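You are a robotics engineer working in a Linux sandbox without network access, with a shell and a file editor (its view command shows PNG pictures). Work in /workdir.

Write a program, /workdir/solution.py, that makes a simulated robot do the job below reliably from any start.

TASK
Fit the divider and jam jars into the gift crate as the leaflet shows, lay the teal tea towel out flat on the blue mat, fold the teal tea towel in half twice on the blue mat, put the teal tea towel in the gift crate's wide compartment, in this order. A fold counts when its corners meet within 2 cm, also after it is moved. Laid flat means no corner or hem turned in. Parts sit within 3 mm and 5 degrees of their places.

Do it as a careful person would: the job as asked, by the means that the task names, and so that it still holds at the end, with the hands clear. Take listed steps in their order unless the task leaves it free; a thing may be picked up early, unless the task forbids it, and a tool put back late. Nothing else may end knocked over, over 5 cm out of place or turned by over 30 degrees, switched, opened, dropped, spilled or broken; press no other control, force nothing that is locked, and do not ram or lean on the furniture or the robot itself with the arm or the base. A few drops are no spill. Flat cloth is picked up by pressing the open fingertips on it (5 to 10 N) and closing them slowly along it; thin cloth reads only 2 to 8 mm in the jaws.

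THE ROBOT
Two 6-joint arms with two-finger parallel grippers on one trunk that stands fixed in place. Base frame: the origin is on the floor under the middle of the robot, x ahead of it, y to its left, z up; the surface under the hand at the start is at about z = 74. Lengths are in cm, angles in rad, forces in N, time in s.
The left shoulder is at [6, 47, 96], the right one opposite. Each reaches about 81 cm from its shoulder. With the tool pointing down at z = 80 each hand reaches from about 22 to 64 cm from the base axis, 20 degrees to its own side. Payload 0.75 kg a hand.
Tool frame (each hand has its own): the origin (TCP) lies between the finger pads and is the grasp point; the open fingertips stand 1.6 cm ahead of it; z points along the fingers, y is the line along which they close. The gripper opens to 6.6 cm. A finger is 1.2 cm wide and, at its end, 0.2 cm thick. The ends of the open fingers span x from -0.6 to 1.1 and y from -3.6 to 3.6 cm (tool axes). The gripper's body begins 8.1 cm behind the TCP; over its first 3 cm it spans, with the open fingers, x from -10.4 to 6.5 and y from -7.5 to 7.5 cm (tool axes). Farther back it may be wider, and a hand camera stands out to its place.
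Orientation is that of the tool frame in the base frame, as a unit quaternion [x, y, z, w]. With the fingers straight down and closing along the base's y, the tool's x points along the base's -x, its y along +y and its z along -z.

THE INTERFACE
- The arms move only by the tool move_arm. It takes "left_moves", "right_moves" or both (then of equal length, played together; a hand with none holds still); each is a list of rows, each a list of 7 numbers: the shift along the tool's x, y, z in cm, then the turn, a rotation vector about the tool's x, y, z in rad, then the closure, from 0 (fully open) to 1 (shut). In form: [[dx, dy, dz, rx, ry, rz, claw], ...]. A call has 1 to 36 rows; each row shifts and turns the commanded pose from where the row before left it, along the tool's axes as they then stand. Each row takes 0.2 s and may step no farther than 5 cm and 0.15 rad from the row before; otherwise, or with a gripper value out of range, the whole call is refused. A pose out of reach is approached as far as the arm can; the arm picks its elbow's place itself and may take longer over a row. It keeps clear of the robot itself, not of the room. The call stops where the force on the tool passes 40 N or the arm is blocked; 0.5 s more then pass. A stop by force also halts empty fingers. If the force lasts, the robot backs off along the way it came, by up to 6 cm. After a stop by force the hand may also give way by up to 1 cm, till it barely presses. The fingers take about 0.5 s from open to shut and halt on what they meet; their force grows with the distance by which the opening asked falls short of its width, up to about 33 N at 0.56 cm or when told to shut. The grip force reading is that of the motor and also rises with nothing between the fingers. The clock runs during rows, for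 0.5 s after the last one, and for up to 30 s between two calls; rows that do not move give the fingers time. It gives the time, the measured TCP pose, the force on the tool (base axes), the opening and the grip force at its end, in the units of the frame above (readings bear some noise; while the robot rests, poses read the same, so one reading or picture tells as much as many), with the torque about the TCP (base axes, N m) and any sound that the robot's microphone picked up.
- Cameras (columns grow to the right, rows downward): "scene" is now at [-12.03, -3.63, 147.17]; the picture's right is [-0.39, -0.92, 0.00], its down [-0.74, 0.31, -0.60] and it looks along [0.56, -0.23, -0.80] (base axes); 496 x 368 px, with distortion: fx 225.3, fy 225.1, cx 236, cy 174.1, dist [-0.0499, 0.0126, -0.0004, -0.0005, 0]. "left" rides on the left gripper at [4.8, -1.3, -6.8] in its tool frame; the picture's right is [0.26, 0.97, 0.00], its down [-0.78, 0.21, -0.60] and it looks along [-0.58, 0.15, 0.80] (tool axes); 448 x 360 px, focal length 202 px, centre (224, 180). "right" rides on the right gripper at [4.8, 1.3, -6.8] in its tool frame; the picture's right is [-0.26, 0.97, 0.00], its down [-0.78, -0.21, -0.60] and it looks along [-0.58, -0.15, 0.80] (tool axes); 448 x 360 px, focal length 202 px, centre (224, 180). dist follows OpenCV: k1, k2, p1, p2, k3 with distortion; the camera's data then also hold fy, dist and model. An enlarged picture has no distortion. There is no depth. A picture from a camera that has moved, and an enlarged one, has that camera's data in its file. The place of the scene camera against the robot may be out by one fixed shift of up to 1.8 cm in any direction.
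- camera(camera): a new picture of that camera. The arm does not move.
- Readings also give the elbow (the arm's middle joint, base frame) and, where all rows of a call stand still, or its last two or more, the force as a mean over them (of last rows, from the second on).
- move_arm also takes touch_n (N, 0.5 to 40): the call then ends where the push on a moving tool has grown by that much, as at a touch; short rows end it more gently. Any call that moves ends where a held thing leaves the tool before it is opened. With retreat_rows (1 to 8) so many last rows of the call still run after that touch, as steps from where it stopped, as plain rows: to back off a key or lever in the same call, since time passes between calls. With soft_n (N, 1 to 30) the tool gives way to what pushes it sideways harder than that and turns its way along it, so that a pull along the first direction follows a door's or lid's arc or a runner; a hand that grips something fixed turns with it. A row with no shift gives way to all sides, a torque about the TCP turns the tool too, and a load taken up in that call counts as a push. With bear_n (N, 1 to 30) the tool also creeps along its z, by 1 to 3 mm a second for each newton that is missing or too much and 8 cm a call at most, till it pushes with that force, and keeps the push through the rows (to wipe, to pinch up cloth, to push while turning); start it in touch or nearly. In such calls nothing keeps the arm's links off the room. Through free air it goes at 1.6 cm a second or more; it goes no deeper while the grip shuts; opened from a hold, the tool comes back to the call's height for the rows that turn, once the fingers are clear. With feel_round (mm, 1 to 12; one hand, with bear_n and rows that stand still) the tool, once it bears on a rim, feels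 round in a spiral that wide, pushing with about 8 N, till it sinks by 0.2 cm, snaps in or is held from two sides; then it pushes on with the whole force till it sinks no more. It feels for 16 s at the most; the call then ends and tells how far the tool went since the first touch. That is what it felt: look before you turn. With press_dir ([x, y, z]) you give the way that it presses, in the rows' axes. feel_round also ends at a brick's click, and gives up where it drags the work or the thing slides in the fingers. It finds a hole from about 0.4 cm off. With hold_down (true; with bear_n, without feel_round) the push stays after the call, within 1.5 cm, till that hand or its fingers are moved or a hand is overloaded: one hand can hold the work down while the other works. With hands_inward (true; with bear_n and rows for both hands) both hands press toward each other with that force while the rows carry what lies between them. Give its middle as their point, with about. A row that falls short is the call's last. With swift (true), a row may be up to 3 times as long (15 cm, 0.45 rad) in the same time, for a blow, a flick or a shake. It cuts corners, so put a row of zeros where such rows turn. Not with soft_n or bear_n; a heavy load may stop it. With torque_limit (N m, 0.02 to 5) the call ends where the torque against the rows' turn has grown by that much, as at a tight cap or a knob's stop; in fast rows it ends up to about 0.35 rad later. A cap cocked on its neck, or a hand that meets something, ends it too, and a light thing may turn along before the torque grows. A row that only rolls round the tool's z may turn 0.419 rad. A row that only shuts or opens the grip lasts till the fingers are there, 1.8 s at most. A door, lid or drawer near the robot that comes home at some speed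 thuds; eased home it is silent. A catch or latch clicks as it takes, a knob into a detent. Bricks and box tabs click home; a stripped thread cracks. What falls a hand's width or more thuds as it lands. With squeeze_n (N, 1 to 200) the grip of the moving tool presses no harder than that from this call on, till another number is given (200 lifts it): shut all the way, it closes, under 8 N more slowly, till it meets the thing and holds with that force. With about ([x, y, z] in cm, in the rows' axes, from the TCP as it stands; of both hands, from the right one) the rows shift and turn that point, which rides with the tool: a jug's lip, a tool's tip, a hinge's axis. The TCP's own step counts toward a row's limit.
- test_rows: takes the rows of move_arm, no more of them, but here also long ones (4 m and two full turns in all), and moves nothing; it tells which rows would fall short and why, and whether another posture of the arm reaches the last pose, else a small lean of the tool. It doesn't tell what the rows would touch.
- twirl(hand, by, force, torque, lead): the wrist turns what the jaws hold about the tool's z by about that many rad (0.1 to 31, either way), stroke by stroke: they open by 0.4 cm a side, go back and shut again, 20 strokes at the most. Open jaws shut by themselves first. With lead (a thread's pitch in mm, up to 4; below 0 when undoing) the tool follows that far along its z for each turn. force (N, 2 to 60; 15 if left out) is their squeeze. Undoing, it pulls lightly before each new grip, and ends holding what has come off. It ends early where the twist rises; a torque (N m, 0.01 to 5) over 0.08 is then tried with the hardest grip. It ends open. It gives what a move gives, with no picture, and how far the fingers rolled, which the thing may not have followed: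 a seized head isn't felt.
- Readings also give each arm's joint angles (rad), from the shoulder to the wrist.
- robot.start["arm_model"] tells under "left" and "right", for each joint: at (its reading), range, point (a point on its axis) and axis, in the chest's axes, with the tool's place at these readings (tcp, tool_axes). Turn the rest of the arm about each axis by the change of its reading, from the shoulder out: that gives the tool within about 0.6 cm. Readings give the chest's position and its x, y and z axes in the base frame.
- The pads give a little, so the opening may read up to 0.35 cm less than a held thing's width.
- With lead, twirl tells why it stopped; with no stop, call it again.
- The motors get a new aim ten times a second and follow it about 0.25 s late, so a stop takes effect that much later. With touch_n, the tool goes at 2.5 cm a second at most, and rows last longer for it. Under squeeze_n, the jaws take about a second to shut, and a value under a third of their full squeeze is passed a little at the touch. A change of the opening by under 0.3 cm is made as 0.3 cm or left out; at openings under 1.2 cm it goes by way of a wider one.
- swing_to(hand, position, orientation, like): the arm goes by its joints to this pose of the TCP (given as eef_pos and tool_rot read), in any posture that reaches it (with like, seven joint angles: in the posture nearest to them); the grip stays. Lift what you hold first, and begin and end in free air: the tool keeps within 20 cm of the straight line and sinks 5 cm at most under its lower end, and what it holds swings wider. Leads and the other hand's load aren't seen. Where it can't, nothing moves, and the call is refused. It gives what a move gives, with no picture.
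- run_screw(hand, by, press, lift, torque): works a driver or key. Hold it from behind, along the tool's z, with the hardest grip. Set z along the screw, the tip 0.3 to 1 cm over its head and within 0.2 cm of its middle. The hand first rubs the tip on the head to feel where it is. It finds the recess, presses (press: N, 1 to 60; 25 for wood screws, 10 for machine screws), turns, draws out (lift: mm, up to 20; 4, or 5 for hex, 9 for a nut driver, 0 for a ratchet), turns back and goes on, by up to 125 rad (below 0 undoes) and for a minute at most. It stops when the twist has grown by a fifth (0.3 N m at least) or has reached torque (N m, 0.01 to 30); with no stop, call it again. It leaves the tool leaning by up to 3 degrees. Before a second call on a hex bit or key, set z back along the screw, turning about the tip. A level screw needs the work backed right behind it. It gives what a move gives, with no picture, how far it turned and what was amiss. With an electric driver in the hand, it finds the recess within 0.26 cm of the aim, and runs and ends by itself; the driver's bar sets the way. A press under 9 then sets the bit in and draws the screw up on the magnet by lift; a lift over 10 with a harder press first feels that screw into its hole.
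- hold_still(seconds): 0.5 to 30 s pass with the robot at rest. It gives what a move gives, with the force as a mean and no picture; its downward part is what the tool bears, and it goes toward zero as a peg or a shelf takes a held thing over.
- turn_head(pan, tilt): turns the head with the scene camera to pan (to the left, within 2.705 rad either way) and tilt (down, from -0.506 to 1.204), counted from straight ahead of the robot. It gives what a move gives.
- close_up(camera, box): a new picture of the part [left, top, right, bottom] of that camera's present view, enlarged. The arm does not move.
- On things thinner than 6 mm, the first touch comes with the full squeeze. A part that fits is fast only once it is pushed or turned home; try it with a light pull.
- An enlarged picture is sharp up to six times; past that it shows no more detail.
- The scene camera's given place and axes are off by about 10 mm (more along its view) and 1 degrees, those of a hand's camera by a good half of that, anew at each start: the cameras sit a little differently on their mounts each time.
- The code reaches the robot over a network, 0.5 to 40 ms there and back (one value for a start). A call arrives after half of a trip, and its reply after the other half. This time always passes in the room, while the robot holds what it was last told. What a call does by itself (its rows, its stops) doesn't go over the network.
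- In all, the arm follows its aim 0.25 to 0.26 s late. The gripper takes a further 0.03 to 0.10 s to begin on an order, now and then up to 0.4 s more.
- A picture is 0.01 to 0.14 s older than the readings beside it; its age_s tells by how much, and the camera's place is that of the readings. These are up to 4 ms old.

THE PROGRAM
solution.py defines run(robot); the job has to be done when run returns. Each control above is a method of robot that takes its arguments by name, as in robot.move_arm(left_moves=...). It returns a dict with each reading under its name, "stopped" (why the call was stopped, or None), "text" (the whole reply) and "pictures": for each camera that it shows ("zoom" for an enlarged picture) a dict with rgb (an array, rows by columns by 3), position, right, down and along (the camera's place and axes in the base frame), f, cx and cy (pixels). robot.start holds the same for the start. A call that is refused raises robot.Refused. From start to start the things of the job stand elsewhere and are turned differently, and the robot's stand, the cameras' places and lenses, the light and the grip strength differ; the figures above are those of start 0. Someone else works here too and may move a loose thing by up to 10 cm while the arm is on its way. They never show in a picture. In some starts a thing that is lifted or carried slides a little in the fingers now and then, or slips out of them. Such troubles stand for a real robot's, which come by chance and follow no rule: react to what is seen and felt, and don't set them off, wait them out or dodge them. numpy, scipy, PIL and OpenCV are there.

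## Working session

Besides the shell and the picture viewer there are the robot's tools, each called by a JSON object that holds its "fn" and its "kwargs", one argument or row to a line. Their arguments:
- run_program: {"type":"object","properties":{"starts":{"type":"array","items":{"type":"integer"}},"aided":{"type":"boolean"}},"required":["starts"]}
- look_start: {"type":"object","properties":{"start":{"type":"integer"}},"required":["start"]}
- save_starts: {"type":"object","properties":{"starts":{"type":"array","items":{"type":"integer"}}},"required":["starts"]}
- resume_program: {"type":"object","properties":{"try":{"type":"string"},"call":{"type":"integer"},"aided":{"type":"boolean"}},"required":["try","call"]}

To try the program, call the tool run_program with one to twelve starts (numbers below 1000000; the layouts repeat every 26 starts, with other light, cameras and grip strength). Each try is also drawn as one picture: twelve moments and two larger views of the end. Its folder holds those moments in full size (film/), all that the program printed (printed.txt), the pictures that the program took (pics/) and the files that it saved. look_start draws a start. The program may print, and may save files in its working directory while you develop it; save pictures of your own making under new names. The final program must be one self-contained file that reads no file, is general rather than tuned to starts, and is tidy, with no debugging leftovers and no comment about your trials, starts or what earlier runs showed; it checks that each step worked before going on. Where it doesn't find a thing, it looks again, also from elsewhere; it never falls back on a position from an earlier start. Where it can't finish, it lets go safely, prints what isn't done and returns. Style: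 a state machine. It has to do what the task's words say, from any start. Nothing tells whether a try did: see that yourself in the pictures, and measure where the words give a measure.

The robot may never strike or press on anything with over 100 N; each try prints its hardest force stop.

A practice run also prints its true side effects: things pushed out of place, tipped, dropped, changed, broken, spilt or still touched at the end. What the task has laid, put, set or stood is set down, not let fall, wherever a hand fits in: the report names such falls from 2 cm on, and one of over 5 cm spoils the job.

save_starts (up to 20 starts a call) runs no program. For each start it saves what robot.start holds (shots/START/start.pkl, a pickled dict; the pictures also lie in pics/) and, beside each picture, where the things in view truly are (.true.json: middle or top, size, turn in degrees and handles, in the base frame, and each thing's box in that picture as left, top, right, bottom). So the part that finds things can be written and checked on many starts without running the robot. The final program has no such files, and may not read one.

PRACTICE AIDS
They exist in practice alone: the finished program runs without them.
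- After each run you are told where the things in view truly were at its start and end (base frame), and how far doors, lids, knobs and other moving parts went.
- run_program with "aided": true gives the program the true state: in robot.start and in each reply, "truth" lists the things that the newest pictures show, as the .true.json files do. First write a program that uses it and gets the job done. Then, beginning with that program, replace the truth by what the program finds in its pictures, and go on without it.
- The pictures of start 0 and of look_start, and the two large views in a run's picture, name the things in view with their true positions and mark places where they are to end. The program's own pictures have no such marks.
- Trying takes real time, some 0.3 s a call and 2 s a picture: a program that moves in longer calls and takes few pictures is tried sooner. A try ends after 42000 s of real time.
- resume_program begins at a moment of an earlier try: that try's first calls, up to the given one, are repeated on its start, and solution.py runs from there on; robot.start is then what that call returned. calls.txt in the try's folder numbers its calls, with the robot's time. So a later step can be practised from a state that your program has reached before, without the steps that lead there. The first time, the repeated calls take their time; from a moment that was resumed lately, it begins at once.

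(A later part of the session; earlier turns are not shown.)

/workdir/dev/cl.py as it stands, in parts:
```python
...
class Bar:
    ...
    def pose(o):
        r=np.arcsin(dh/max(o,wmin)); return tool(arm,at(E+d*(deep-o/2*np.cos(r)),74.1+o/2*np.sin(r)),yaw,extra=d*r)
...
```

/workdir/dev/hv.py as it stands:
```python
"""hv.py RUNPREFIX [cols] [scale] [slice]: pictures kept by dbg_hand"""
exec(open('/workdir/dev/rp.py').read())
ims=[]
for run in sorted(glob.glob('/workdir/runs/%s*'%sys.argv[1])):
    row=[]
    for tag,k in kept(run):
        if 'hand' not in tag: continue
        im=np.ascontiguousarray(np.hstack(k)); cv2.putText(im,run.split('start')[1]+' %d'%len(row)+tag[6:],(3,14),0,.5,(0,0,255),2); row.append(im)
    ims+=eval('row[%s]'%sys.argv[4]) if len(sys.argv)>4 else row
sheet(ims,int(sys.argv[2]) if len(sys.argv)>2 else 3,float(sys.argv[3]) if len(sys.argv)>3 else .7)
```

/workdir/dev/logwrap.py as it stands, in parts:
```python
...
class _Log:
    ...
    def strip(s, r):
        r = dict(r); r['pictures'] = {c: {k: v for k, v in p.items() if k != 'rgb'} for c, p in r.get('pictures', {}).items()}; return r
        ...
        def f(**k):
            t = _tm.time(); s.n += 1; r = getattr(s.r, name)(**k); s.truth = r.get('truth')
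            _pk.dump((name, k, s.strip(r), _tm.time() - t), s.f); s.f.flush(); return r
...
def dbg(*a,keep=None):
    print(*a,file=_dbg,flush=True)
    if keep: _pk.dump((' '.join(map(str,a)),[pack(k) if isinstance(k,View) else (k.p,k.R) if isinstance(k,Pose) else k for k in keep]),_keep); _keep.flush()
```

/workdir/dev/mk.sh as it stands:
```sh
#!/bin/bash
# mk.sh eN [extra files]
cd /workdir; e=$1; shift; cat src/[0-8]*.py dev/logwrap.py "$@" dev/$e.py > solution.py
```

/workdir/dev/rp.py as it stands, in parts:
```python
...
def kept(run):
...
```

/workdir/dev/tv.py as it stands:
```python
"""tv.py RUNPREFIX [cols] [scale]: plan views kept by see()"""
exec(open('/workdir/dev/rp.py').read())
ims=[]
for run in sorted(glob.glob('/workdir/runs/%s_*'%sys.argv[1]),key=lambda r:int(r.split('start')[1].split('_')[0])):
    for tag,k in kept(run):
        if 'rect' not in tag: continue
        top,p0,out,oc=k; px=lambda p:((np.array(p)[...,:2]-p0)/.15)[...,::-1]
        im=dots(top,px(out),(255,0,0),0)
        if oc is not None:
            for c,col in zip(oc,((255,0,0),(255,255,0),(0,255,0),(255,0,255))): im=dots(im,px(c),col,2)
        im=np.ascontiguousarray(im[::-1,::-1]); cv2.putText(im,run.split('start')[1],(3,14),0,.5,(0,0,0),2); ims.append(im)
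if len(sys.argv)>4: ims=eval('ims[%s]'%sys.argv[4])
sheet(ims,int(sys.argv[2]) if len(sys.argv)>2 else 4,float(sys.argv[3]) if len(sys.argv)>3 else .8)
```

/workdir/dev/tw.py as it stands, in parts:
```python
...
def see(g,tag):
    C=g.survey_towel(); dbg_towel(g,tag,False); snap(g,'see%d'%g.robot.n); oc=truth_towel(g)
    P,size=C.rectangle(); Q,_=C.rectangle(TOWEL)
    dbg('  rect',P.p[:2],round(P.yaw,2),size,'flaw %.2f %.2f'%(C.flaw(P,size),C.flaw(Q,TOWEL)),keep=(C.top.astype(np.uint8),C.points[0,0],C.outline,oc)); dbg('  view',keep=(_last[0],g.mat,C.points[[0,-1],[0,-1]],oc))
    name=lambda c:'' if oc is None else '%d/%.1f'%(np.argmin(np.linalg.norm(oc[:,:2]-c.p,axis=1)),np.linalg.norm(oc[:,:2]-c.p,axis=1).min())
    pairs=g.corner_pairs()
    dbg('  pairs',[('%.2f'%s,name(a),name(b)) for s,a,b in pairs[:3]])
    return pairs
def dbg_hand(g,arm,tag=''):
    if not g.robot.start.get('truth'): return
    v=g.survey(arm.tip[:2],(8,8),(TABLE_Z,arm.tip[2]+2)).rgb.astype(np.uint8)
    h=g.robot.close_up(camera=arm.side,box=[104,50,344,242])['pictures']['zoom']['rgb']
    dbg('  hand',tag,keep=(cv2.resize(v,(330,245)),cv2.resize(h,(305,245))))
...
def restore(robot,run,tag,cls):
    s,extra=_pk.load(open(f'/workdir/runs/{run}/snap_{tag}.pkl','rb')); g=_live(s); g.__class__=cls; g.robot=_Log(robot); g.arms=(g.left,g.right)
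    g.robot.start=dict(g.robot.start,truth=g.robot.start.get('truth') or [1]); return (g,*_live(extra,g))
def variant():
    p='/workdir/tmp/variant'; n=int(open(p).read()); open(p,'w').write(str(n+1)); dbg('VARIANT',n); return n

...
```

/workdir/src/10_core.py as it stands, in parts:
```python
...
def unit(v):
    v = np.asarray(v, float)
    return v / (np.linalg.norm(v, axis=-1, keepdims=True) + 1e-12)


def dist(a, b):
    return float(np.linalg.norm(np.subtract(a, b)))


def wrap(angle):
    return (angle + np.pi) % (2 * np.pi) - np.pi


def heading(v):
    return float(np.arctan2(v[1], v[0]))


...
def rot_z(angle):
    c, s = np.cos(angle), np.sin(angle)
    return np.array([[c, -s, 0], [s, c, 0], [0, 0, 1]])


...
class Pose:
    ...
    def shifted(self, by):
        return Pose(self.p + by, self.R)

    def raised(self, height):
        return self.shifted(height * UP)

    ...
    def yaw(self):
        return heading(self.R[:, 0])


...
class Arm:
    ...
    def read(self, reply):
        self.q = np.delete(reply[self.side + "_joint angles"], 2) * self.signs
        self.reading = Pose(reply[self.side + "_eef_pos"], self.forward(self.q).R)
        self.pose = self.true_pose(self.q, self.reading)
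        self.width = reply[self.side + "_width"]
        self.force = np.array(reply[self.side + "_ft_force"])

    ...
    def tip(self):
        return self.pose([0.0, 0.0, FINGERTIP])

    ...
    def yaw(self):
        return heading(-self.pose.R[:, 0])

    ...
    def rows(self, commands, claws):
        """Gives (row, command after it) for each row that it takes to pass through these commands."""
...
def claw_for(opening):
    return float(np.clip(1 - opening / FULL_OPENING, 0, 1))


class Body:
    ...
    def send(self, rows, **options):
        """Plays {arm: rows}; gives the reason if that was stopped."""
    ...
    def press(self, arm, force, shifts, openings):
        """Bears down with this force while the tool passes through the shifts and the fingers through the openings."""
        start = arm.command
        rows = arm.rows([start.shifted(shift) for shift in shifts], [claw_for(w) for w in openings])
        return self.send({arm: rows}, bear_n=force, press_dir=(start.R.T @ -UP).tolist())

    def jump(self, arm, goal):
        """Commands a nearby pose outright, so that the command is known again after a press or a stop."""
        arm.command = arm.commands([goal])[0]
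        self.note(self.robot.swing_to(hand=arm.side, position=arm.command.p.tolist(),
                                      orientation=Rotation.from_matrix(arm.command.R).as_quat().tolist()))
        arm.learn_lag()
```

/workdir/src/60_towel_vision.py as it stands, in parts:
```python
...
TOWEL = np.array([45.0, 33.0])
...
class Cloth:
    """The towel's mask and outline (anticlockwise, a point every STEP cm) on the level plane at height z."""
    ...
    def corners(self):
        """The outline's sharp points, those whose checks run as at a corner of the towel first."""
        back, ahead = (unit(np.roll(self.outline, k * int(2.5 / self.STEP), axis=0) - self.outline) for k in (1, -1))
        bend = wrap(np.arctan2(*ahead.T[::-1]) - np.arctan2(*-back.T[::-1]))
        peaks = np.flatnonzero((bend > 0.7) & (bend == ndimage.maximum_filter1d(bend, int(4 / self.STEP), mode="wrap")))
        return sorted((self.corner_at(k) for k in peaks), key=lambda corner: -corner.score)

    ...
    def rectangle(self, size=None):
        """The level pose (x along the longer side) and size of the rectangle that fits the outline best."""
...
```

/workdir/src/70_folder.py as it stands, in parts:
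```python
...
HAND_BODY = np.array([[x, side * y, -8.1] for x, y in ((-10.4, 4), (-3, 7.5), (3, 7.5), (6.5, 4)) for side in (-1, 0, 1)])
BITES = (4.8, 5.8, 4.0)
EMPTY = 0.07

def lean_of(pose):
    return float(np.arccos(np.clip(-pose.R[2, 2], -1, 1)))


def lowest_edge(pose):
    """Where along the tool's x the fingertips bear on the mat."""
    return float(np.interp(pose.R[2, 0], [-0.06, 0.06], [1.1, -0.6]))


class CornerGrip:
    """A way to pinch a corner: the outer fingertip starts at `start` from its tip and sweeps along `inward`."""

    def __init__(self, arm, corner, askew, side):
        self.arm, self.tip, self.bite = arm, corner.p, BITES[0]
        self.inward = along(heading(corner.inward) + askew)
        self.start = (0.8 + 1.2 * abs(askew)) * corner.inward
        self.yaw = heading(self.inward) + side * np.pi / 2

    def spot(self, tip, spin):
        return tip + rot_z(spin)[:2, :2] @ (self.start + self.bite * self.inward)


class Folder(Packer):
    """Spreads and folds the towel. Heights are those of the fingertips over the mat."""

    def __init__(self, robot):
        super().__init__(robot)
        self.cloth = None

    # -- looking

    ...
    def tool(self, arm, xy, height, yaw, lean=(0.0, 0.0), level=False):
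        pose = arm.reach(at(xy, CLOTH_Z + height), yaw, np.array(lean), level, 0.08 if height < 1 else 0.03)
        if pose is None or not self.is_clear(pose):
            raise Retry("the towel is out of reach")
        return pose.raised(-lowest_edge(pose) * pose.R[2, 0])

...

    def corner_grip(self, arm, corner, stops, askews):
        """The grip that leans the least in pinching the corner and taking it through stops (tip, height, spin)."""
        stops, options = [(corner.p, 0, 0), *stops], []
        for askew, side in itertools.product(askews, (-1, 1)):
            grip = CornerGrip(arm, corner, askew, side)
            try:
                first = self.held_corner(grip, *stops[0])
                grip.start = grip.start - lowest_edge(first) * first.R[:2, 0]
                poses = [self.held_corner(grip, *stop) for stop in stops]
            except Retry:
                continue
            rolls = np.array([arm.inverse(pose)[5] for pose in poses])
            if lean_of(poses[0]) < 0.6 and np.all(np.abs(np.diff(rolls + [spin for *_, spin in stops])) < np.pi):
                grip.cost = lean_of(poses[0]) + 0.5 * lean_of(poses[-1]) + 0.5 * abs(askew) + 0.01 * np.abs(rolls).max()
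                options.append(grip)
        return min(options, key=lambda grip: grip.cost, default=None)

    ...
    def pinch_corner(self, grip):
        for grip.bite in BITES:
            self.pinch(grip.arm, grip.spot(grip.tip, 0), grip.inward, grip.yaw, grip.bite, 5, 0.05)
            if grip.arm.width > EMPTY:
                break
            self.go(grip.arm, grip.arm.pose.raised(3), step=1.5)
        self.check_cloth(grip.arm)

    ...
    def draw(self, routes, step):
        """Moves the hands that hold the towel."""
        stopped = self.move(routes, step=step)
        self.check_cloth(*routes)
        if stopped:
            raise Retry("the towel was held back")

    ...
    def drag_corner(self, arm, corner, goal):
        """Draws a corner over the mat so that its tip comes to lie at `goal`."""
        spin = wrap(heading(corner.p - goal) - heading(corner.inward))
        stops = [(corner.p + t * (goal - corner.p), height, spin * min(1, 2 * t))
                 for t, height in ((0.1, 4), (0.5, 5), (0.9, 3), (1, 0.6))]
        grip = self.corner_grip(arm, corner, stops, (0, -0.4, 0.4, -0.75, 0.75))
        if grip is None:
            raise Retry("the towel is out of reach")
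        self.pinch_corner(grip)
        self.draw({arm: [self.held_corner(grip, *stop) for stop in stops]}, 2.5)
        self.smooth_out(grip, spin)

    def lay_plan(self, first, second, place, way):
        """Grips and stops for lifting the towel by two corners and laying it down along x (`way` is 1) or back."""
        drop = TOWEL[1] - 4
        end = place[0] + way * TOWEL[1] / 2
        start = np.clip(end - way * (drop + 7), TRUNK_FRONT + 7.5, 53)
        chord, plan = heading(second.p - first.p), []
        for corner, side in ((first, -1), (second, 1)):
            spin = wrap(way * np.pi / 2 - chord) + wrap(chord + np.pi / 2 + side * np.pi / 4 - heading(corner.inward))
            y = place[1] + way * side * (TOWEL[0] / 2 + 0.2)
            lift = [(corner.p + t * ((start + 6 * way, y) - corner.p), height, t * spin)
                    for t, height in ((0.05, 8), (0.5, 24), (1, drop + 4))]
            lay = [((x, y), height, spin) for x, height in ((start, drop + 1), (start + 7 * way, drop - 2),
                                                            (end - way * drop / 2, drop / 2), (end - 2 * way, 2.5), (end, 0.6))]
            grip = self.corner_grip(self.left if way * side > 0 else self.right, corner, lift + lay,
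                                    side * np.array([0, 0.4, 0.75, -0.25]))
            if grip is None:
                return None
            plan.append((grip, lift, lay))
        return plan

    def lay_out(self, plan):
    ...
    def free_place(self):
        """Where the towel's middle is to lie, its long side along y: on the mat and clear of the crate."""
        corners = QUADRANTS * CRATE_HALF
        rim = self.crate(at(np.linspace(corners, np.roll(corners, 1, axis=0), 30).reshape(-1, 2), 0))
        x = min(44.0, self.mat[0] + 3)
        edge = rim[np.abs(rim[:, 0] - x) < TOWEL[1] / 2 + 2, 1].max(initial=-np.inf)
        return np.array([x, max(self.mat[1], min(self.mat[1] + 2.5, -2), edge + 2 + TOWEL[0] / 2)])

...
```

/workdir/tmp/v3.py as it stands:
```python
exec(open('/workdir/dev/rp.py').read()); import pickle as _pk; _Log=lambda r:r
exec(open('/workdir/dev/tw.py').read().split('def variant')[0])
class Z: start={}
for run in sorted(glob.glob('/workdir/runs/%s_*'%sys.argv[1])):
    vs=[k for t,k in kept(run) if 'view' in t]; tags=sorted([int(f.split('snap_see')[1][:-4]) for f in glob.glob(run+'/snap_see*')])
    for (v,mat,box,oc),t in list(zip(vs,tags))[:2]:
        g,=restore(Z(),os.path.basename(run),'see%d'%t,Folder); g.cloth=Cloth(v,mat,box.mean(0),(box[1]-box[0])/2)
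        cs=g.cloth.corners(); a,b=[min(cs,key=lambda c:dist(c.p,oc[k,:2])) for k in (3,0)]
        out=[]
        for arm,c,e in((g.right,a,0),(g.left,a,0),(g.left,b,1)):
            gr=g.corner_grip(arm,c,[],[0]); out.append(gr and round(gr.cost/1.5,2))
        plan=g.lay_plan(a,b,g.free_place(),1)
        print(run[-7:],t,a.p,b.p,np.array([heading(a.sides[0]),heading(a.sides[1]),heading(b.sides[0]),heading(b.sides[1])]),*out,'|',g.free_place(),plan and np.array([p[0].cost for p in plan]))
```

View /workdir/tmp/m.png

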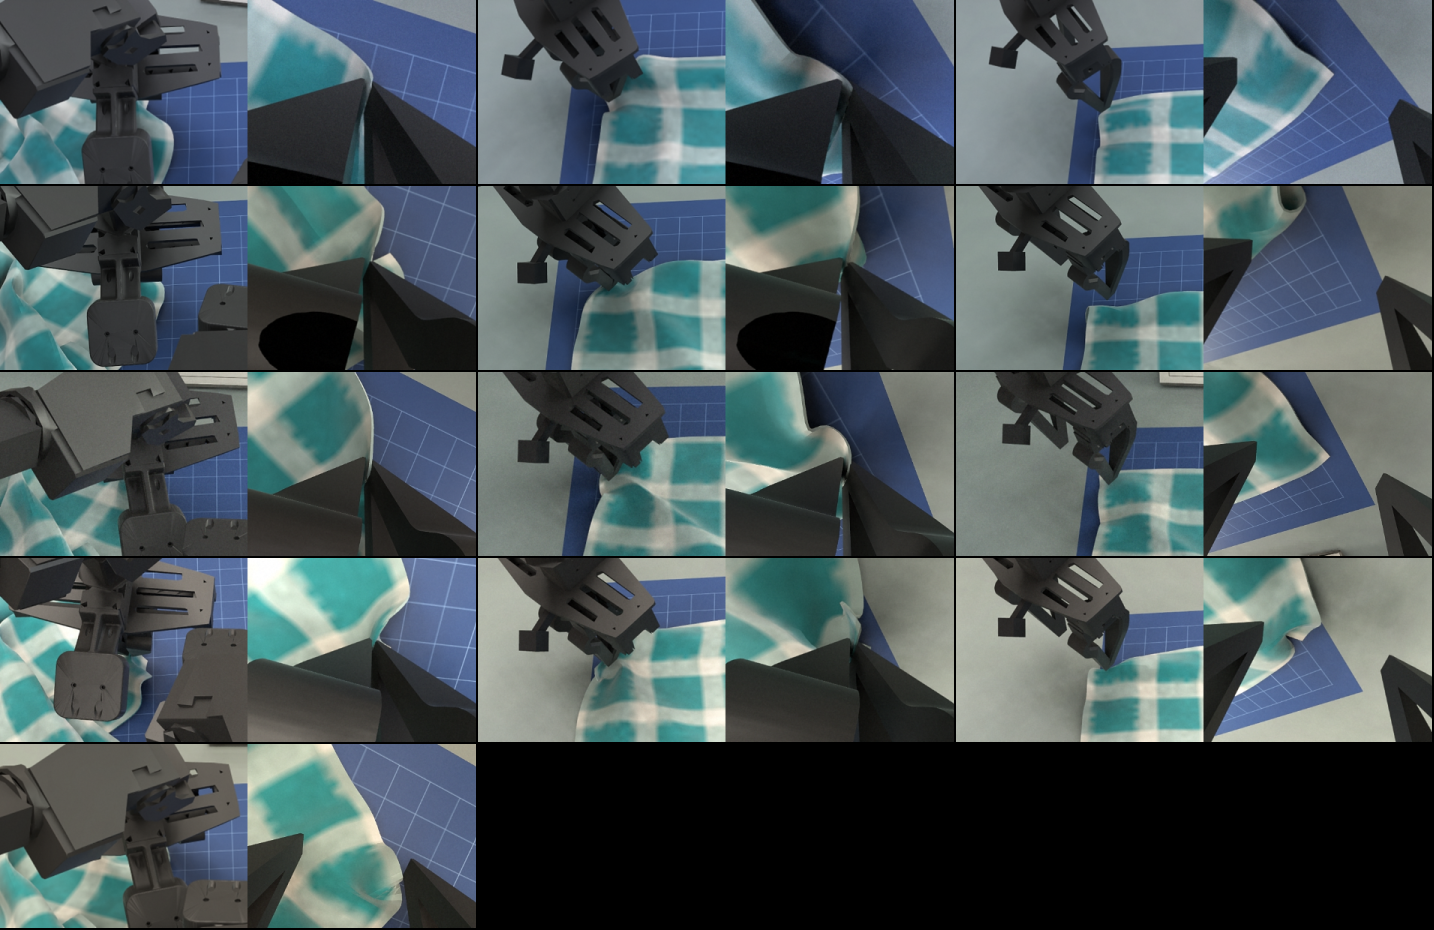

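```bash
cd /workdir && python3 - <<'E'
p='src/70_folder.py'; s=open(p).read()
a=s.index('class CornerGrip:'); b=s.index('class Folder(')
s=s[:a]+'''class CornerGrip:
    """A way to pinch a corner. The outer fingertip starts at `start` from its tip and sweeps along `inward`, which
    is a mix of the corner's two edges."""

    def __init__(self, arm, corner, mix, side):
        self.arm, self.tip, self.inward = arm, corner.p, unit(mix @ corner.sides)
        self.start, self.bite = (1.7 - 0.7 * np.array(mix)) @ corner.sides, 4.0 if all(mix) else 4.5
        self.yaw = heading(self.inward) + side * np.pi / 2

    def spot(self, tip, spin):
        return tip + rot_z(spin)[:2, :2] @ (self.start + self.bite * self.inward)


'''+s[b:]
s=s.replace("BITES = (4.8, 5.8, 4.0)\n","")
s=s.replace("def corner_grip(self, arm, corner, stops, askews):","def corner_grip(self, arm, corner, stops, mixes):")
s=s.replace('''"""The grip that leans the least in pinching the corner and taking it through stops (tip, height, spin)."""''','''"""The first kind of grip that can pinch the corner and take it through the stops (tip, height, spin)."""''')
s=s.replace("""        for askew, side in itertools.product(askews, (-1, 1)):
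            grip = CornerGrip(arm, corner, askew, side)""","""        for (rank, mix), side in itertools.product(enumerate(mixes), (-1, 1)):
            grip = CornerGrip(arm, corner, mix, side)""")
s=s.replace("grip.start - lowest_edge(first)","grip.start - 0.6 * lowest_edge(first)")
s=s.replace("lean_of(poses[0]) < 0.6 and","lean_of(poses[0]) < 0.53 and")
s=s.replace("grip.cost = lean_of(poses[0]) + 0.5 * lean_of(poses[-1]) + 0.5 * abs(askew) + 0.01 * np.abs(rolls).max()","grip.cost = 0.4 * rank + lean_of(poses[0]) + 0.5 * lean_of(poses[-1]) + 0.01 * np.abs(rolls).max()")
s=s.replace("for grip.bite in BITES:","for grip.bite in grip.bite + np.array([0, 1.5, 0.7]):")
s=s.replace("(0, -0.4, 0.4, -0.75, 0.75))","[(1, 1), (1, 0), (0, 1)])")
s=s.replace("side * np.array([0, 0.4, 0.75, -0.25]))","np.array([(1, 0), (0, 1), (1, 1)])[:, ::side])")
a=s.index('        drop = TOWEL[1] - 4'); b=s.index('            grip = self.corner_grip(self.left if')
s=s[:a]+'''        drop, end = TOWEL[1] - 2, place[0] + way * TOWEL[1] / 2
        start = end - way * TOWEL[1]
        chord, plan = heading(second.p - first.p), []
        for corner, side in ((first, -1), (second, 1)):
            spin = wrap(way * np.pi / 2 - chord) + wrap(chord + np.pi / 2 + side * np.pi / 4 - heading(corner.inward))
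            y = place[1] + way * side * (TOWEL[0] / 2 + 0.2)
            lift = [(corner.p + t * ((start + 4 * way, y) - corner.p), height, t * spin)
                    for t, height in ((0.05, 8), (0.5, 24), (1, drop + 3))]
            lay = [((start + way * x, y), height, spin)
                   for x, height in ((0, drop + 1), (4, drop - 3), (18, drop / 2 - 1), (TOWEL[1] - 2, 2.5), (TOWEL[1], 0.6))]
'''+s[b:]
open(p,'w').write(s)
E
cat > dev/e54.py <<'E'
def run(robot):
    import glob,os
    run=open('/workdir/tmp/run').read().strip(); tag=max((f.split('snap_')[1][:-4] for f in glob.glob('/workdir/runs/%s/snap_see*'%run)),key=lambda t:int(t[3:]))
    g,=restore(robot,run,tag,Folder)
    try:
        for way in (-1,1,-1):
            see(g,'look'); P,size=g.cloth.rectangle(TOWEL)
            cs=g.cloth.corners(); a,b=[min(cs,key=lambda c:dist(c.p,P.p[:2]+way*np.array([16.5,s*22.5]))) for s in (-1,1)]
            place=g.free_place(); place[0]=42.5
            plan=g.lay_plan(a,b,place,way); dbg('place',place,plan and np.array([p[0].cost for p in plan]))
            g.lay_out(plan)
        see(g,'flat')
    except Retry as e: print('RETRY',e); dbg('RETRY',e)
E
bash dev/mk.sh e54 dev/tw.py; echo 097_start4 > tmp/run
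cat > tmp/v4.py <<'E'
exec(open('/workdir/tmp/v3.py').read().split('for run in')[0])
for run in sorted(glob.glob('/workdir/runs/%s_*'%sys.argv[1])):
    vs=[k for t,k in kept(run) if 'view' in t]; tags=sorted([int(f.split('snap_see')[1][:-4]) for f in glob.glob(run+'/snap_see*')])
    for n,((v,mat,box,oc),t) in enumerate(zip(vs,tags)):
        g,=restore(Z(),os.path.basename(run),'see%d'%t,Folder); g.cloth=Cloth(v,mat,box.mean(0),(box[1]-box[0])/2)
        cs=g.cloth.corners(); C=[min(cs,key=lambda c:dist(c.p,oc[k,:2])) for k in range(4)]; place=g.free_place(); place[0]=42.5
        plans=[g.lay_plan(C[3],C[0],place,1)]+([g.lay_plan(C[1],C[2],place,-1)] if n>1 else [])
        print(run[-7:],t,*[plan and np.array([p[0].cost for p in plan]) for plan in plans])
E
python3 tmp/v4.py 098
```

```text
start10 48 None
start10 64 [0.23 0.61]
start10 97 [0.49 0.55] [0.01 0.01]
_start4 48 [0.91 0.92]
_start4 64 None
_start4 96 [0.35 0.7 ] [0.01 0.01]
_start5 48 None
_start5 64 [0.23 0.94]
_start5 96 [0.26 0.52] [0.01 0.01]
_start6 48 [0.87 0.89]
_start6 64 [0.23 0.97]
_start6 96 [0.28 0.61] [0.01 0.01]
_start7 48 None
_start7 64 [0.47 0.22]
_start7 96 [0.6  0.26] [0.01 0.01]
_start8 48 [0.75 0.92]
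_start8 64 [0.23 0.96]
```

{"fn": "resume_program", "kwargs": {
  "try": "097_start4",
  "call": 96,
  "aided": true
}}

```text
start 4: the program ran to its end; ended at 298 s after 96 calls; force stops 0; side effects: none; picture: runs/099_start4/film.png
truly, at the start (base frame, cm): crate divider middle [43.0, -48.0, 77.0], turned -90.0 degrees; strawberry jam jar middle [47.5, -59.8, 78.0], turned -90.0 degrees; quince jam jar middle [51.8, -53.3, 78.0], turned -90.0 degrees; gooseberry jam jar middle [38.5, -59.8, 78.0], turned -90.0 degrees; rhubarb jam jar middle [34.2, -53.3, 78.0], turned -90.0 degrees; blackberry jam jar middle [43.0, -53.3, 78.0], turned -90.0 degrees; teal tea towel middle [46.3, 22.7, 75.5], its own corners [[56.2, 7.4, 74.1], [67.2, 20.7, 74.1], [26.8, 22.4, 74.1], [35.0, 12.3, 74.1]], 37% lying open; blue mat top [45.0, -7.0, 74.0], turned -90.0 degrees; gift crate's wide compartment top [43.0, -54.1, 74.6], turned -90.0 degrees; gift crate middle [43.0, -50.5, 76.1], turned -90.0 degrees
truly, at the end (base frame, cm): crate divider middle [43.0, -48.0, 77.0], turned -90.0 degrees; strawberry jam jar middle [47.5, -59.8, 78.0], turned -90.0 degrees; quince jam jar middle [51.8, -53.3, 78.0], turned -90.0 degrees; gooseberry jam jar middle [38.5, -59.8, 78.0], turned -90.0 degrees; rhubarb jam jar middle [34.2, -53.3, 78.0], turned -90.0 degrees; blackberry jam jar middle [43.0, -53.3, 78.0], turned -90.0 degrees; teal tea towel middle [38.8, -1.4, 74.2], its own corners [[49.1, 22.2, 74.5], [21.2, 19.2, 74.1], [24.9, -24.3, 74.3], [53.7, -22.6, 74.1]], 91% lying open; blue mat top [45.0, -7.0, 74.0], turned -90.0 degrees; gift crate's wide compartment top [43.0, -54.1, 74.6], turned -90.0 degrees; gift crate middle [43.0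, -50.5, 76.1], turned -90.0 degrees
```

```bash
cd /workdir && echo 098_start5 > tmp/run; cat > dev/s.sh <<'E'
#!/bin/bash
# s.sh RUNPREFIX pattern
for d in /workdir/runs/$1*; do echo == ${d##*/}; grep -E "${2:-pinch|STOP|RETRY|^T|place|rect}" $d/dbg.txt | sed -E 's/np.float64//g; s/, 74\.[0-2]\]/]/g; s/, /,/g' | cut -c1-${3:-140}; done
E
bash dev/s.sh 099
```

```text
== 099_start4
T 3 look w 6.01 6.01 top 75.9 open 0.91 [[61.2,17.0],[27.6,18.1],[27.4,-27.2],[59.0,-24.5,74.8]]
  rect [43.05 -5.04] 1.55 [45.16 31.36] flaw 2.44 1.85
place [42.5  -4.64] [0.01 0.01]
pinch left 0.23 [0.12 0.23 0.26] lean 0.01
pinch right 0.27 [-0.12 -0.29  0.14] lean 0.01
T 17 hang w 0.23 0.27 top 109.8 open 0.22 [[60.9,17.8,80.4],[55.2,12.5,105.1],[54.3,-21.8,107.0],[60.4,-27.3,82.2]]
T 19 laid w 0.23 0.27 top 76.5 open 0.83 [[54.6,18.3],[25.3,14.2],[24.9,-22.2,74.7],[51.4,-26.8]]
T 34 look w 6.01 5.97 top 75.7 open 0.91 [[54.7,18.5],[25.4,19.7],[24.8,-23.8],[51.4,-26.9]]
  rect [40.92 -3.78] 1.53 [44.93 31.59] flaw 2.11 3.03
place [42.5  -4.64] [0.07 0.53]
pinch right 0.35 [ 0.21 -0.36  0.18] lean 0.01
pinch left 0.51 [ 0.83 -0.09  0.15] lean 0.32
T 48 hang w 0.35 0.31 top 110.3 open 0.22 [[27.7,12.7,108.4],[27.2,16.3,82.1],[24.6,-26.6,82.2],[28.9,-23.3,107.6]]
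T 50 laid w 0.35 0.2 top 76.1 open 0.78 [[56.9,12.5],[33.6,16.8],[27.8,-28.0,74.8],[57.3,-23.6]]
T 65 look w 5.97 6.01 top 76.4 open 0.84 [[57.3,14.9,75.2],[33.7,16.6],[27.9,-28.1,74.8],[57.4,-26.5]]
  rect [44.6  -6.16] 1.54 [45.   28.43] flaw 2.01 6.04
place [42.5  -4.64] [0.01 0.01]
pinch left 0.39 [0.09 0.32 0.31] lean 0.01
pinch right 0.23 [-0.07 -0.32  0.09] lean 0.01
T 79 hang w 0.23 0.23 top 109.5 open 0.24 [[55.7,16.8,83.3],[56.0,15.0,106.4],[53.3,-22.6,107.1],[58.1,-22.9,82.8]]
T 81 laid w 0.2 0.23 top 76.7 open 0.84 [[48.9,21.4,74.3],[27.3,14.9,74.7],[24.5,-22.7,75.0],[54.1,-23.2]]
T 96 flat w 6.04 6.01 top 75.9 open 0.91 [[49.1,22.2,74.5],[21.2,19.2],[24.9,-24.3,74.3],[53.7,-22.6]]
  rect [38.86 -1.51] 1.66 [44.97 30.96] flaw 1.84 3.52
```

{"fn": "resume_program", "kwargs": {
  "try": "098_start5",
  "call": 96,
  "aided": true
}}

```text
start 5: the program ran to its end; ended at 300 s after 96 calls; force stops 0; side effects: none; picture: runs/100_start5/film.png
truly, at the start (base frame, cm): crate divider middle [48.3, -49.6, 77.0], turned -99.0 degrees; strawberry jam jar middle [50.9, -62.0, 78.0], turned -99.0 degrees; quince jam jar middle [56.1, -56.3, 78.0], turned -99.0 degrees; gooseberry jam jar middle [42.0, -60.6, 78.0], turned -99.0 degrees; rhubarb jam jar middle [38.8, -53.5, 78.0], turned -99.0 degrees; blackberry jam jar middle [47.5, -54.9, 78.0], turned -99.0 degrees; teal tea towel middle [44.6, 22.6, 75.5], its own corners [[52.3, 6.1, 74.1], [65.0, 17.6, 74.1], [25.3, 25.0, 74.1], [32.0, 13.9, 74.1]], 37% lying open; blue mat top [45.0, -7.0, 74.0], turned -90.0 degrees; gift crate's wide compartment top [47.3, -55.6, 74.6], turned -99.0 degrees; gift crate middle [47.9, -52.1, 76.1], turned -99.0 degrees
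truly, at the end (base frame, cm): crate divider middle [48.3, -49.6, 77.0], turned -99.0 degrees; strawberry jam jar middle [50.9, -62.0, 78.0], turned -99.0 degrees; quince jam jar middle [56.1, -56.3, 78.0], turned -99.0 degrees; gooseberry jam jar middle [42.0, -60.6, 78.0], turned -99.0 degrees; rhubarb jam jar middle [38.8, -53.5, 78.0], turned -99.0 degrees; blackberry jam jar middle [47.5, -54.9, 78.0], turned -99.0 degrees; teal tea towel middle [41.6, -5.3, 74.3], its own corners [[56.4, 17.6, 74.3], [24.3, 17.0, 74.1], [25.7, -28.1, 74.1], [52.1, -26.8, 74.1]], 93% lying open; blue mat top [45.0, -7.0, 74.0], turned -90.0 degrees; gift crate's wide compartment top [47.3, -55.6, 74.6], turned -99.0 degrees; gift crate middle [47.9, -52.1, 76.1], turned -99.0 degrees
```

```bash
cd /workdir && bash dev/s.sh 100 'pinch|STOP|RETRY|look|flat|rect'; python3 dev/tv.py 099 4 .8; cp tmp/m.png tmp/m1.png; python3 dev/tv.py 100 4 .8; python3 -c "
import cv2,numpy as np
a,b=cv2.imread('tmp/m1.png'),cv2.imread('tmp/m.png'); w=max(a.shape[1],b.shape[1]); cv2.imwrite('tmp/m.png',np.vstack([np.pad(i,((0,0),(0,w-i.shape[1]),(0,0))) for i in (a,b)]))"
```

```text
== 100_start5
T 3 look w 6.26 6.26 top 76.2 open 0.96 [[54.3,17.1],[26.4,17.6],[27.3,-27.7],[60.2,-26.8,74.3]]
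  rect [42.53 -4.98] 1.6 [44.71 33.12] flaw 1.65 1.53
pinch left 0.25 [ 0.34 -0.26  0.22] lean 0.01
pinch right 0.18 [-0.26 -0.48  0.22] lean 0.01
T 34 look w 6.01 6.05 top 75.9 open 0.96 [[57.2,18.2],[25.3,17.1],[26.0,-27.7],[59.1,-27.0,74.4]]
  rect [42.1  -5.81] 1.6 [43.66 33.2 ] flaw 1.61 1.71
pinch right 0.22 [ 0.18 -0.37  0.3 ] lean 0.14
pinch left 0.32 [0.89 0.27 0.17] lean 0.38
T 65 look w 6.05 5.98 top 76.7 open 0.95 [[59.7,13.7],[28.2,17.6],[26.0,-27.7],[59.2,-28.0,74.4]]
  rect [42.53 -5.95] 1.56 [44.06 33.42] flaw 2.93 3.62
pinch left 0.25 [ 0.42 -0.32  0.23] lean 0.01
pinch right 0.22 [-0.1  -0.67  0.21] lean 0.01
T 96 flat w 6.01 6.01 top 76.8 open 0.93 [[56.4,17.6,74.3],[24.3,17.0],[25.7,-28.1],[52.1,-26.8]]
  rect [41.22 -5.27] 1.6 [45.25 32.46] flaw 2.43 2.76
```

View /workdir/tmp/m.png

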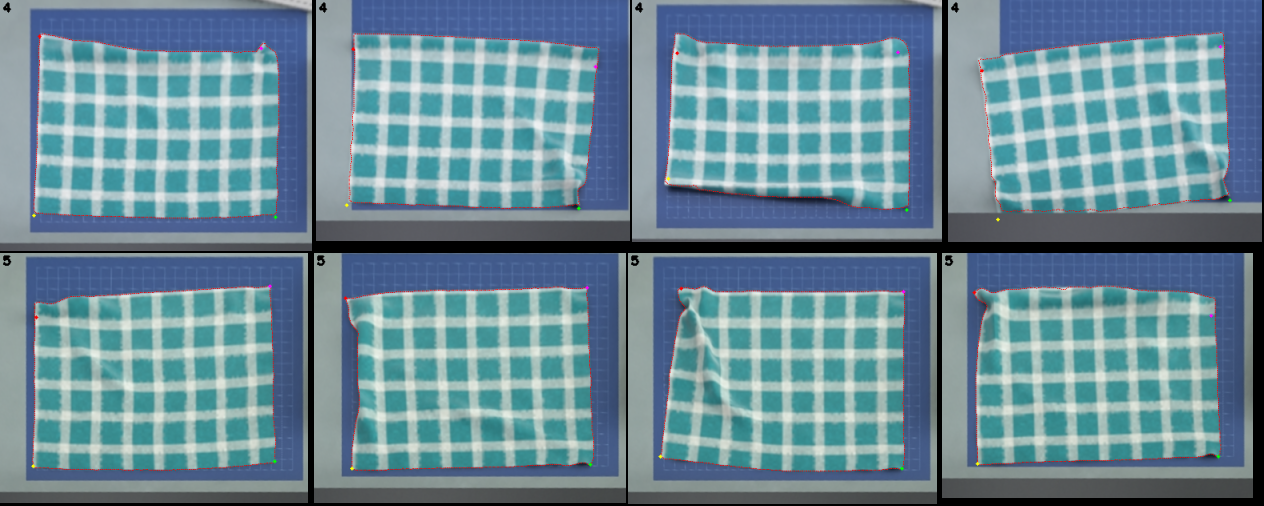

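```bash
cd /workdir; grep SNAP runs/097_start5/dbg.txt runs/097_start4/dbg.txt | grep hang; cat > dev/e55.py <<'E'
def run(robot):
    run=open('/workdir/tmp/run').read().strip()
    g,plan=restore(robot,run,'hang',Folder); v=variant(); A=g.arms
    y={a:a.tip[1] for a in A}; yaw={a:a.yaw for a in A}; end=54.5
    def mv(keys,step): g.draw({a:[g.tool(a,(x,y[a]),h,yaw[a],(r,0),level=True) for x,h,r in keys] for a in A},step)
    r=.5 if v in(1,3) else 0
    mv([(22,29,0),(29,25,0),(41,14,r/2),(end+1.5,4.5,r)],1.5)
    for a in A[:1]: dbg_hand(g,a,'high')
    mv([(end+1.5,2.5,r),(end,1.,r),(end,.6,0)],.7)
    for a in A[:1]: dbg_hand(g,a,'down')
    sh=np.r_[np.zeros(4),np.linspace(0,1,13)[1:],1]
    if v>=2:
        try:
            st=g.send({a:a.rows([a.command.shifted(np.array([3,.4*np.sign(a.shoulder[1]),0])*t) for t in sh],[claw_for(6*t) for t in sh]) for a in A},bear_n=4); dbg('both',st,g.reply['text'][:300])
        except g.robot.Refused as e: print(e); return
        for a in A: g.jump(a,a.pose.raised(4))
    else:
        for a in A[::-1]:
            g.press(a,4,np.outer(sh,[3,0,0]),6*sh); g.jump(a,a.pose.raised(4))
    for a in A[:1]: dbg_hand(g,a,'up')
    see(g,'flat')
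E
bash dev/mk.sh e55 dev/tw.py; echo 097_start5 > tmp/run; echo 0 > tmp/variant
```

```text
runs/097_start5/dbg.txt:SNAP hang call 78
runs/097_start4/dbg.txt:SNAP hang call 78
```

{"fn": "resume_program", "kwargs": {
  "try": "097_start5",
  "call": 78,
  "aided": true
}}

```text
start 5: the program ran to its end; ended at 151 s after 15 calls; force stops 0; side effects: none; picture: runs/101_start5/film.png
truly, at the start (base frame, cm): crate divider middle [48.3, -49.6, 77.0], turned -99.0 degrees; strawberry jam jar middle [50.9, -62.0, 78.0], turned -99.0 degrees; quince jam jar middle [56.1, -56.3, 78.0], turned -99.0 degrees; gooseberry jam jar middle [42.0, -60.6, 78.0], turned -99.0 degrees; rhubarb jam jar middle [38.8, -53.5, 78.0], turned -99.0 degrees; blackberry jam jar middle [47.5, -54.9, 78.0], turned -99.0 degrees; teal tea towel middle [44.6, 22.6, 75.5], its own corners [[52.3, 6.1, 74.1], [65.0, 17.6, 74.1], [25.3, 25.0, 74.1], [32.0, 13.9, 74.1]], 37% lying open; blue mat top [45.0, -7.0, 74.0], turned -90.0 degrees; gift crate's wide compartment top [47.3, -55.6, 74.6], turned -99.0 degrees; gift crate middle [47.9, -52.1, 76.1], turned -99.0 degrees
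truly, at the end (base frame, cm): crate divider middle [48.3, -49.6, 77.0], turned -99.0 degrees; strawberry jam jar middle [50.9, -62.0, 78.0], turned -99.0 degrees; quince jam jar middle [56.1, -56.3, 78.0], turned -99.0 degrees; gooseberry jam jar middle [42.0, -60.6, 78.0], turned -99.0 degrees; rhubarb jam jar middle [38.8, -53.5, 78.0], turned -99.0 degrees; blackberry jam jar middle [47.5, -54.9, 78.0], turned -99.0 degrees; teal tea towel middle [45.4, -4.7, 74.1], its own corners [[61.8, 18.2, 74.1], [28.6, 17.6, 74.1], [30.3, -27.7, 74.1], [62.3, -26.3, 74.1]], 97% lying open; blue mat top [45.0, -7.0, 74.0], turned -90.0 degrees; gift crate's wide compartment top [47.3, -55.6, 74.6], turned -99.0 degrees; gift crate middle [47.9, -52.1, 76.1], turned -99.0 degrees
```

{"fn": "resume_program", "kwargs": {
  "try": "097_start5",
  "call": 78,
  "aided": true
}}

```text
start 5: the program ran to its end; ended at 154 s after 15 calls; force stops 0; side effects: none; picture: runs/102_start5/film.png
truly, at the start (base frame, cm): crate divider middle [48.3, -49.6, 77.0], turned -99.0 degrees; strawberry jam jar middle [50.9, -62.0, 78.0], turned -99.0 degrees; quince jam jar middle [56.1, -56.3, 78.0], turned -99.0 degrees; gooseberry jam jar middle [42.0, -60.6, 78.0], turned -99.0 degrees; rhubarb jam jar middle [38.8, -53.5, 78.0], turned -99.0 degrees; blackberry jam jar middle [47.5, -54.9, 78.0], turned -99.0 degrees; teal tea towel middle [44.6, 22.6, 75.5], its own corners [[52.3, 6.1, 74.1], [65.0, 17.6, 74.1], [25.3, 25.0, 74.1], [32.0, 13.9, 74.1]], 37% lying open; blue mat top [45.0, -7.0, 74.0], turned -90.0 degrees; gift crate's wide compartment top [47.3, -55.6, 74.6], turned -99.0 degrees; gift crate middle [47.9, -52.1, 76.1], turned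 -99.0 degrees
truly, at the end (base frame, cm): crate divider middle [48.3, -49.6, 77.0], turned -99.0 degrees; strawberry jam jar middle [50.9, -62.0, 78.0], turned -99.0 degrees; quince jam jar middle [56.1, -56.3, 78.0], turned -99.0 degrees; gooseberry jam jar middle [42.0, -60.6, 78.0], turned -99.0 degrees; rhubarb jam jar middle [38.8, -53.5, 78.0], turned -99.0 degrees; blackberry jam jar middle [47.5, -54.9, 78.0], turned -99.0 degrees; teal tea towel middle [44.9, -4.9, 74.1], its own corners [[59.9, 18.2, 74.1], [27.6, 17.0, 74.1], [30.2, -28.1, 74.1], [61.9, -26.2, 74.1]], 95% lying open; blue mat top [45.0, -7.0, 74.0], turned -90.0 degrees; gift crate's wide compartment top [47.3, -55.6, 74.6], turned -99.0 degrees; gift crate middle [47.9, -52.1, 76.1], turned -99.0 degrees
```

{"fn": "resume_program", "kwargs": {
  "try": "097_start5",
  "call": 78,
  "aided": true
}}

```text
start 5: the program ran to its end; ended at 148 s after 14 calls; force stops 0; side effects: none; picture: runs/103_start5/film.png
truly, at the start (base frame, cm): crate divider middle [48.3, -49.6, 77.0], turned -99.0 degrees; strawberry jam jar middle [50.9, -62.0, 78.0], turned -99.0 degrees; quince jam jar middle [56.1, -56.3, 78.0], turned -99.0 degrees; gooseberry jam jar middle [42.0, -60.6, 78.0], turned -99.0 degrees; rhubarb jam jar middle [38.8, -53.5, 78.0], turned -99.0 degrees; blackberry jam jar middle [47.5, -54.9, 78.0], turned -99.0 degrees; teal tea towel middle [44.6, 22.6, 75.5], its own corners [[52.3, 6.1, 74.1], [65.0, 17.6, 74.1], [25.3, 25.0, 74.1], [32.0, 13.9, 74.1]], 37% lying open; blue mat top [45.0, -7.0, 74.0], turned -90.0 degrees; gift crate's wide compartment top [47.3, -55.6, 74.6], turned -99.0 degrees; gift crate middle [47.9, -52.1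, 76.1], turned -99.0 degrees
truly, at the end (base frame, cm): crate divider middle [48.3, -49.6, 77.0], turned -99.0 degrees; strawberry jam jar middle [50.9, -62.0, 78.0], turned -99.0 degrees; quince jam jar middle [56.1, -56.3, 78.0], turned -99.0 degrees; gooseberry jam jar middle [42.0, -60.6, 78.0], turned -99.0 degrees; rhubarb jam jar middle [38.8, -53.5, 78.0], turned -99.0 degrees; blackberry jam jar middle [47.5, -54.9, 78.0], turned -99.0 degrees; teal tea towel middle [45.5, -4.8, 74.1], its own corners [[61.7, 18.3, 74.1], [28.6, 17.5, 74.1], [30.1, -27.7, 74.1], [62.2, -27.2, 74.1]], 99% lying open; blue mat top [45.0, -7.0, 74.0], turned -90.0 degrees; gift crate's wide compartment top [47.3, -55.6, 74.6], turned -99.0 degrees; gift crate middle [47.9, -52.1, 76.1], turned -99.0 degrees
```

```bash
cd /workdir && bash dev/s.sh '10[123]' 'VARI|both|flat|rect' 400; python3 dev/hv.py '10[123]_' 3 .8
```

```text
== 101_start5
VARIANT 0
T 15 flat w 6.01 6.01 top 75.5 open 0.97 [[61.8,18.2],[28.6,17.6],[30.3,-27.7],[62.3,-26.3]]
  rect [44.96 -4.88] 1.59 [45.06 32.75] flaw 0.90 1.02
== 102_start5
VARIANT 1
T 15 flat w 6.05 6.01 top 75.6 open 0.95 [[59.9,18.2],[27.6,17.0],[30.2,-28.1],[61.9,-26.2]]
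  rect [44.29 -5.05] 1.61 [45.1  32.26] flaw 0.83 1.09
== 103_start5
VARIANT 2
both None time_s: 140.6
T 14 flat w 5.98 5.98 top 75.0 open 0.99 [[61.7,18.3],[28.6,17.5],[30.1,-27.7],[62.2,-27.2]]
  rect [45.21 -4.92] 1.59 [45.16 33.21] flaw 0.81 0.66
```

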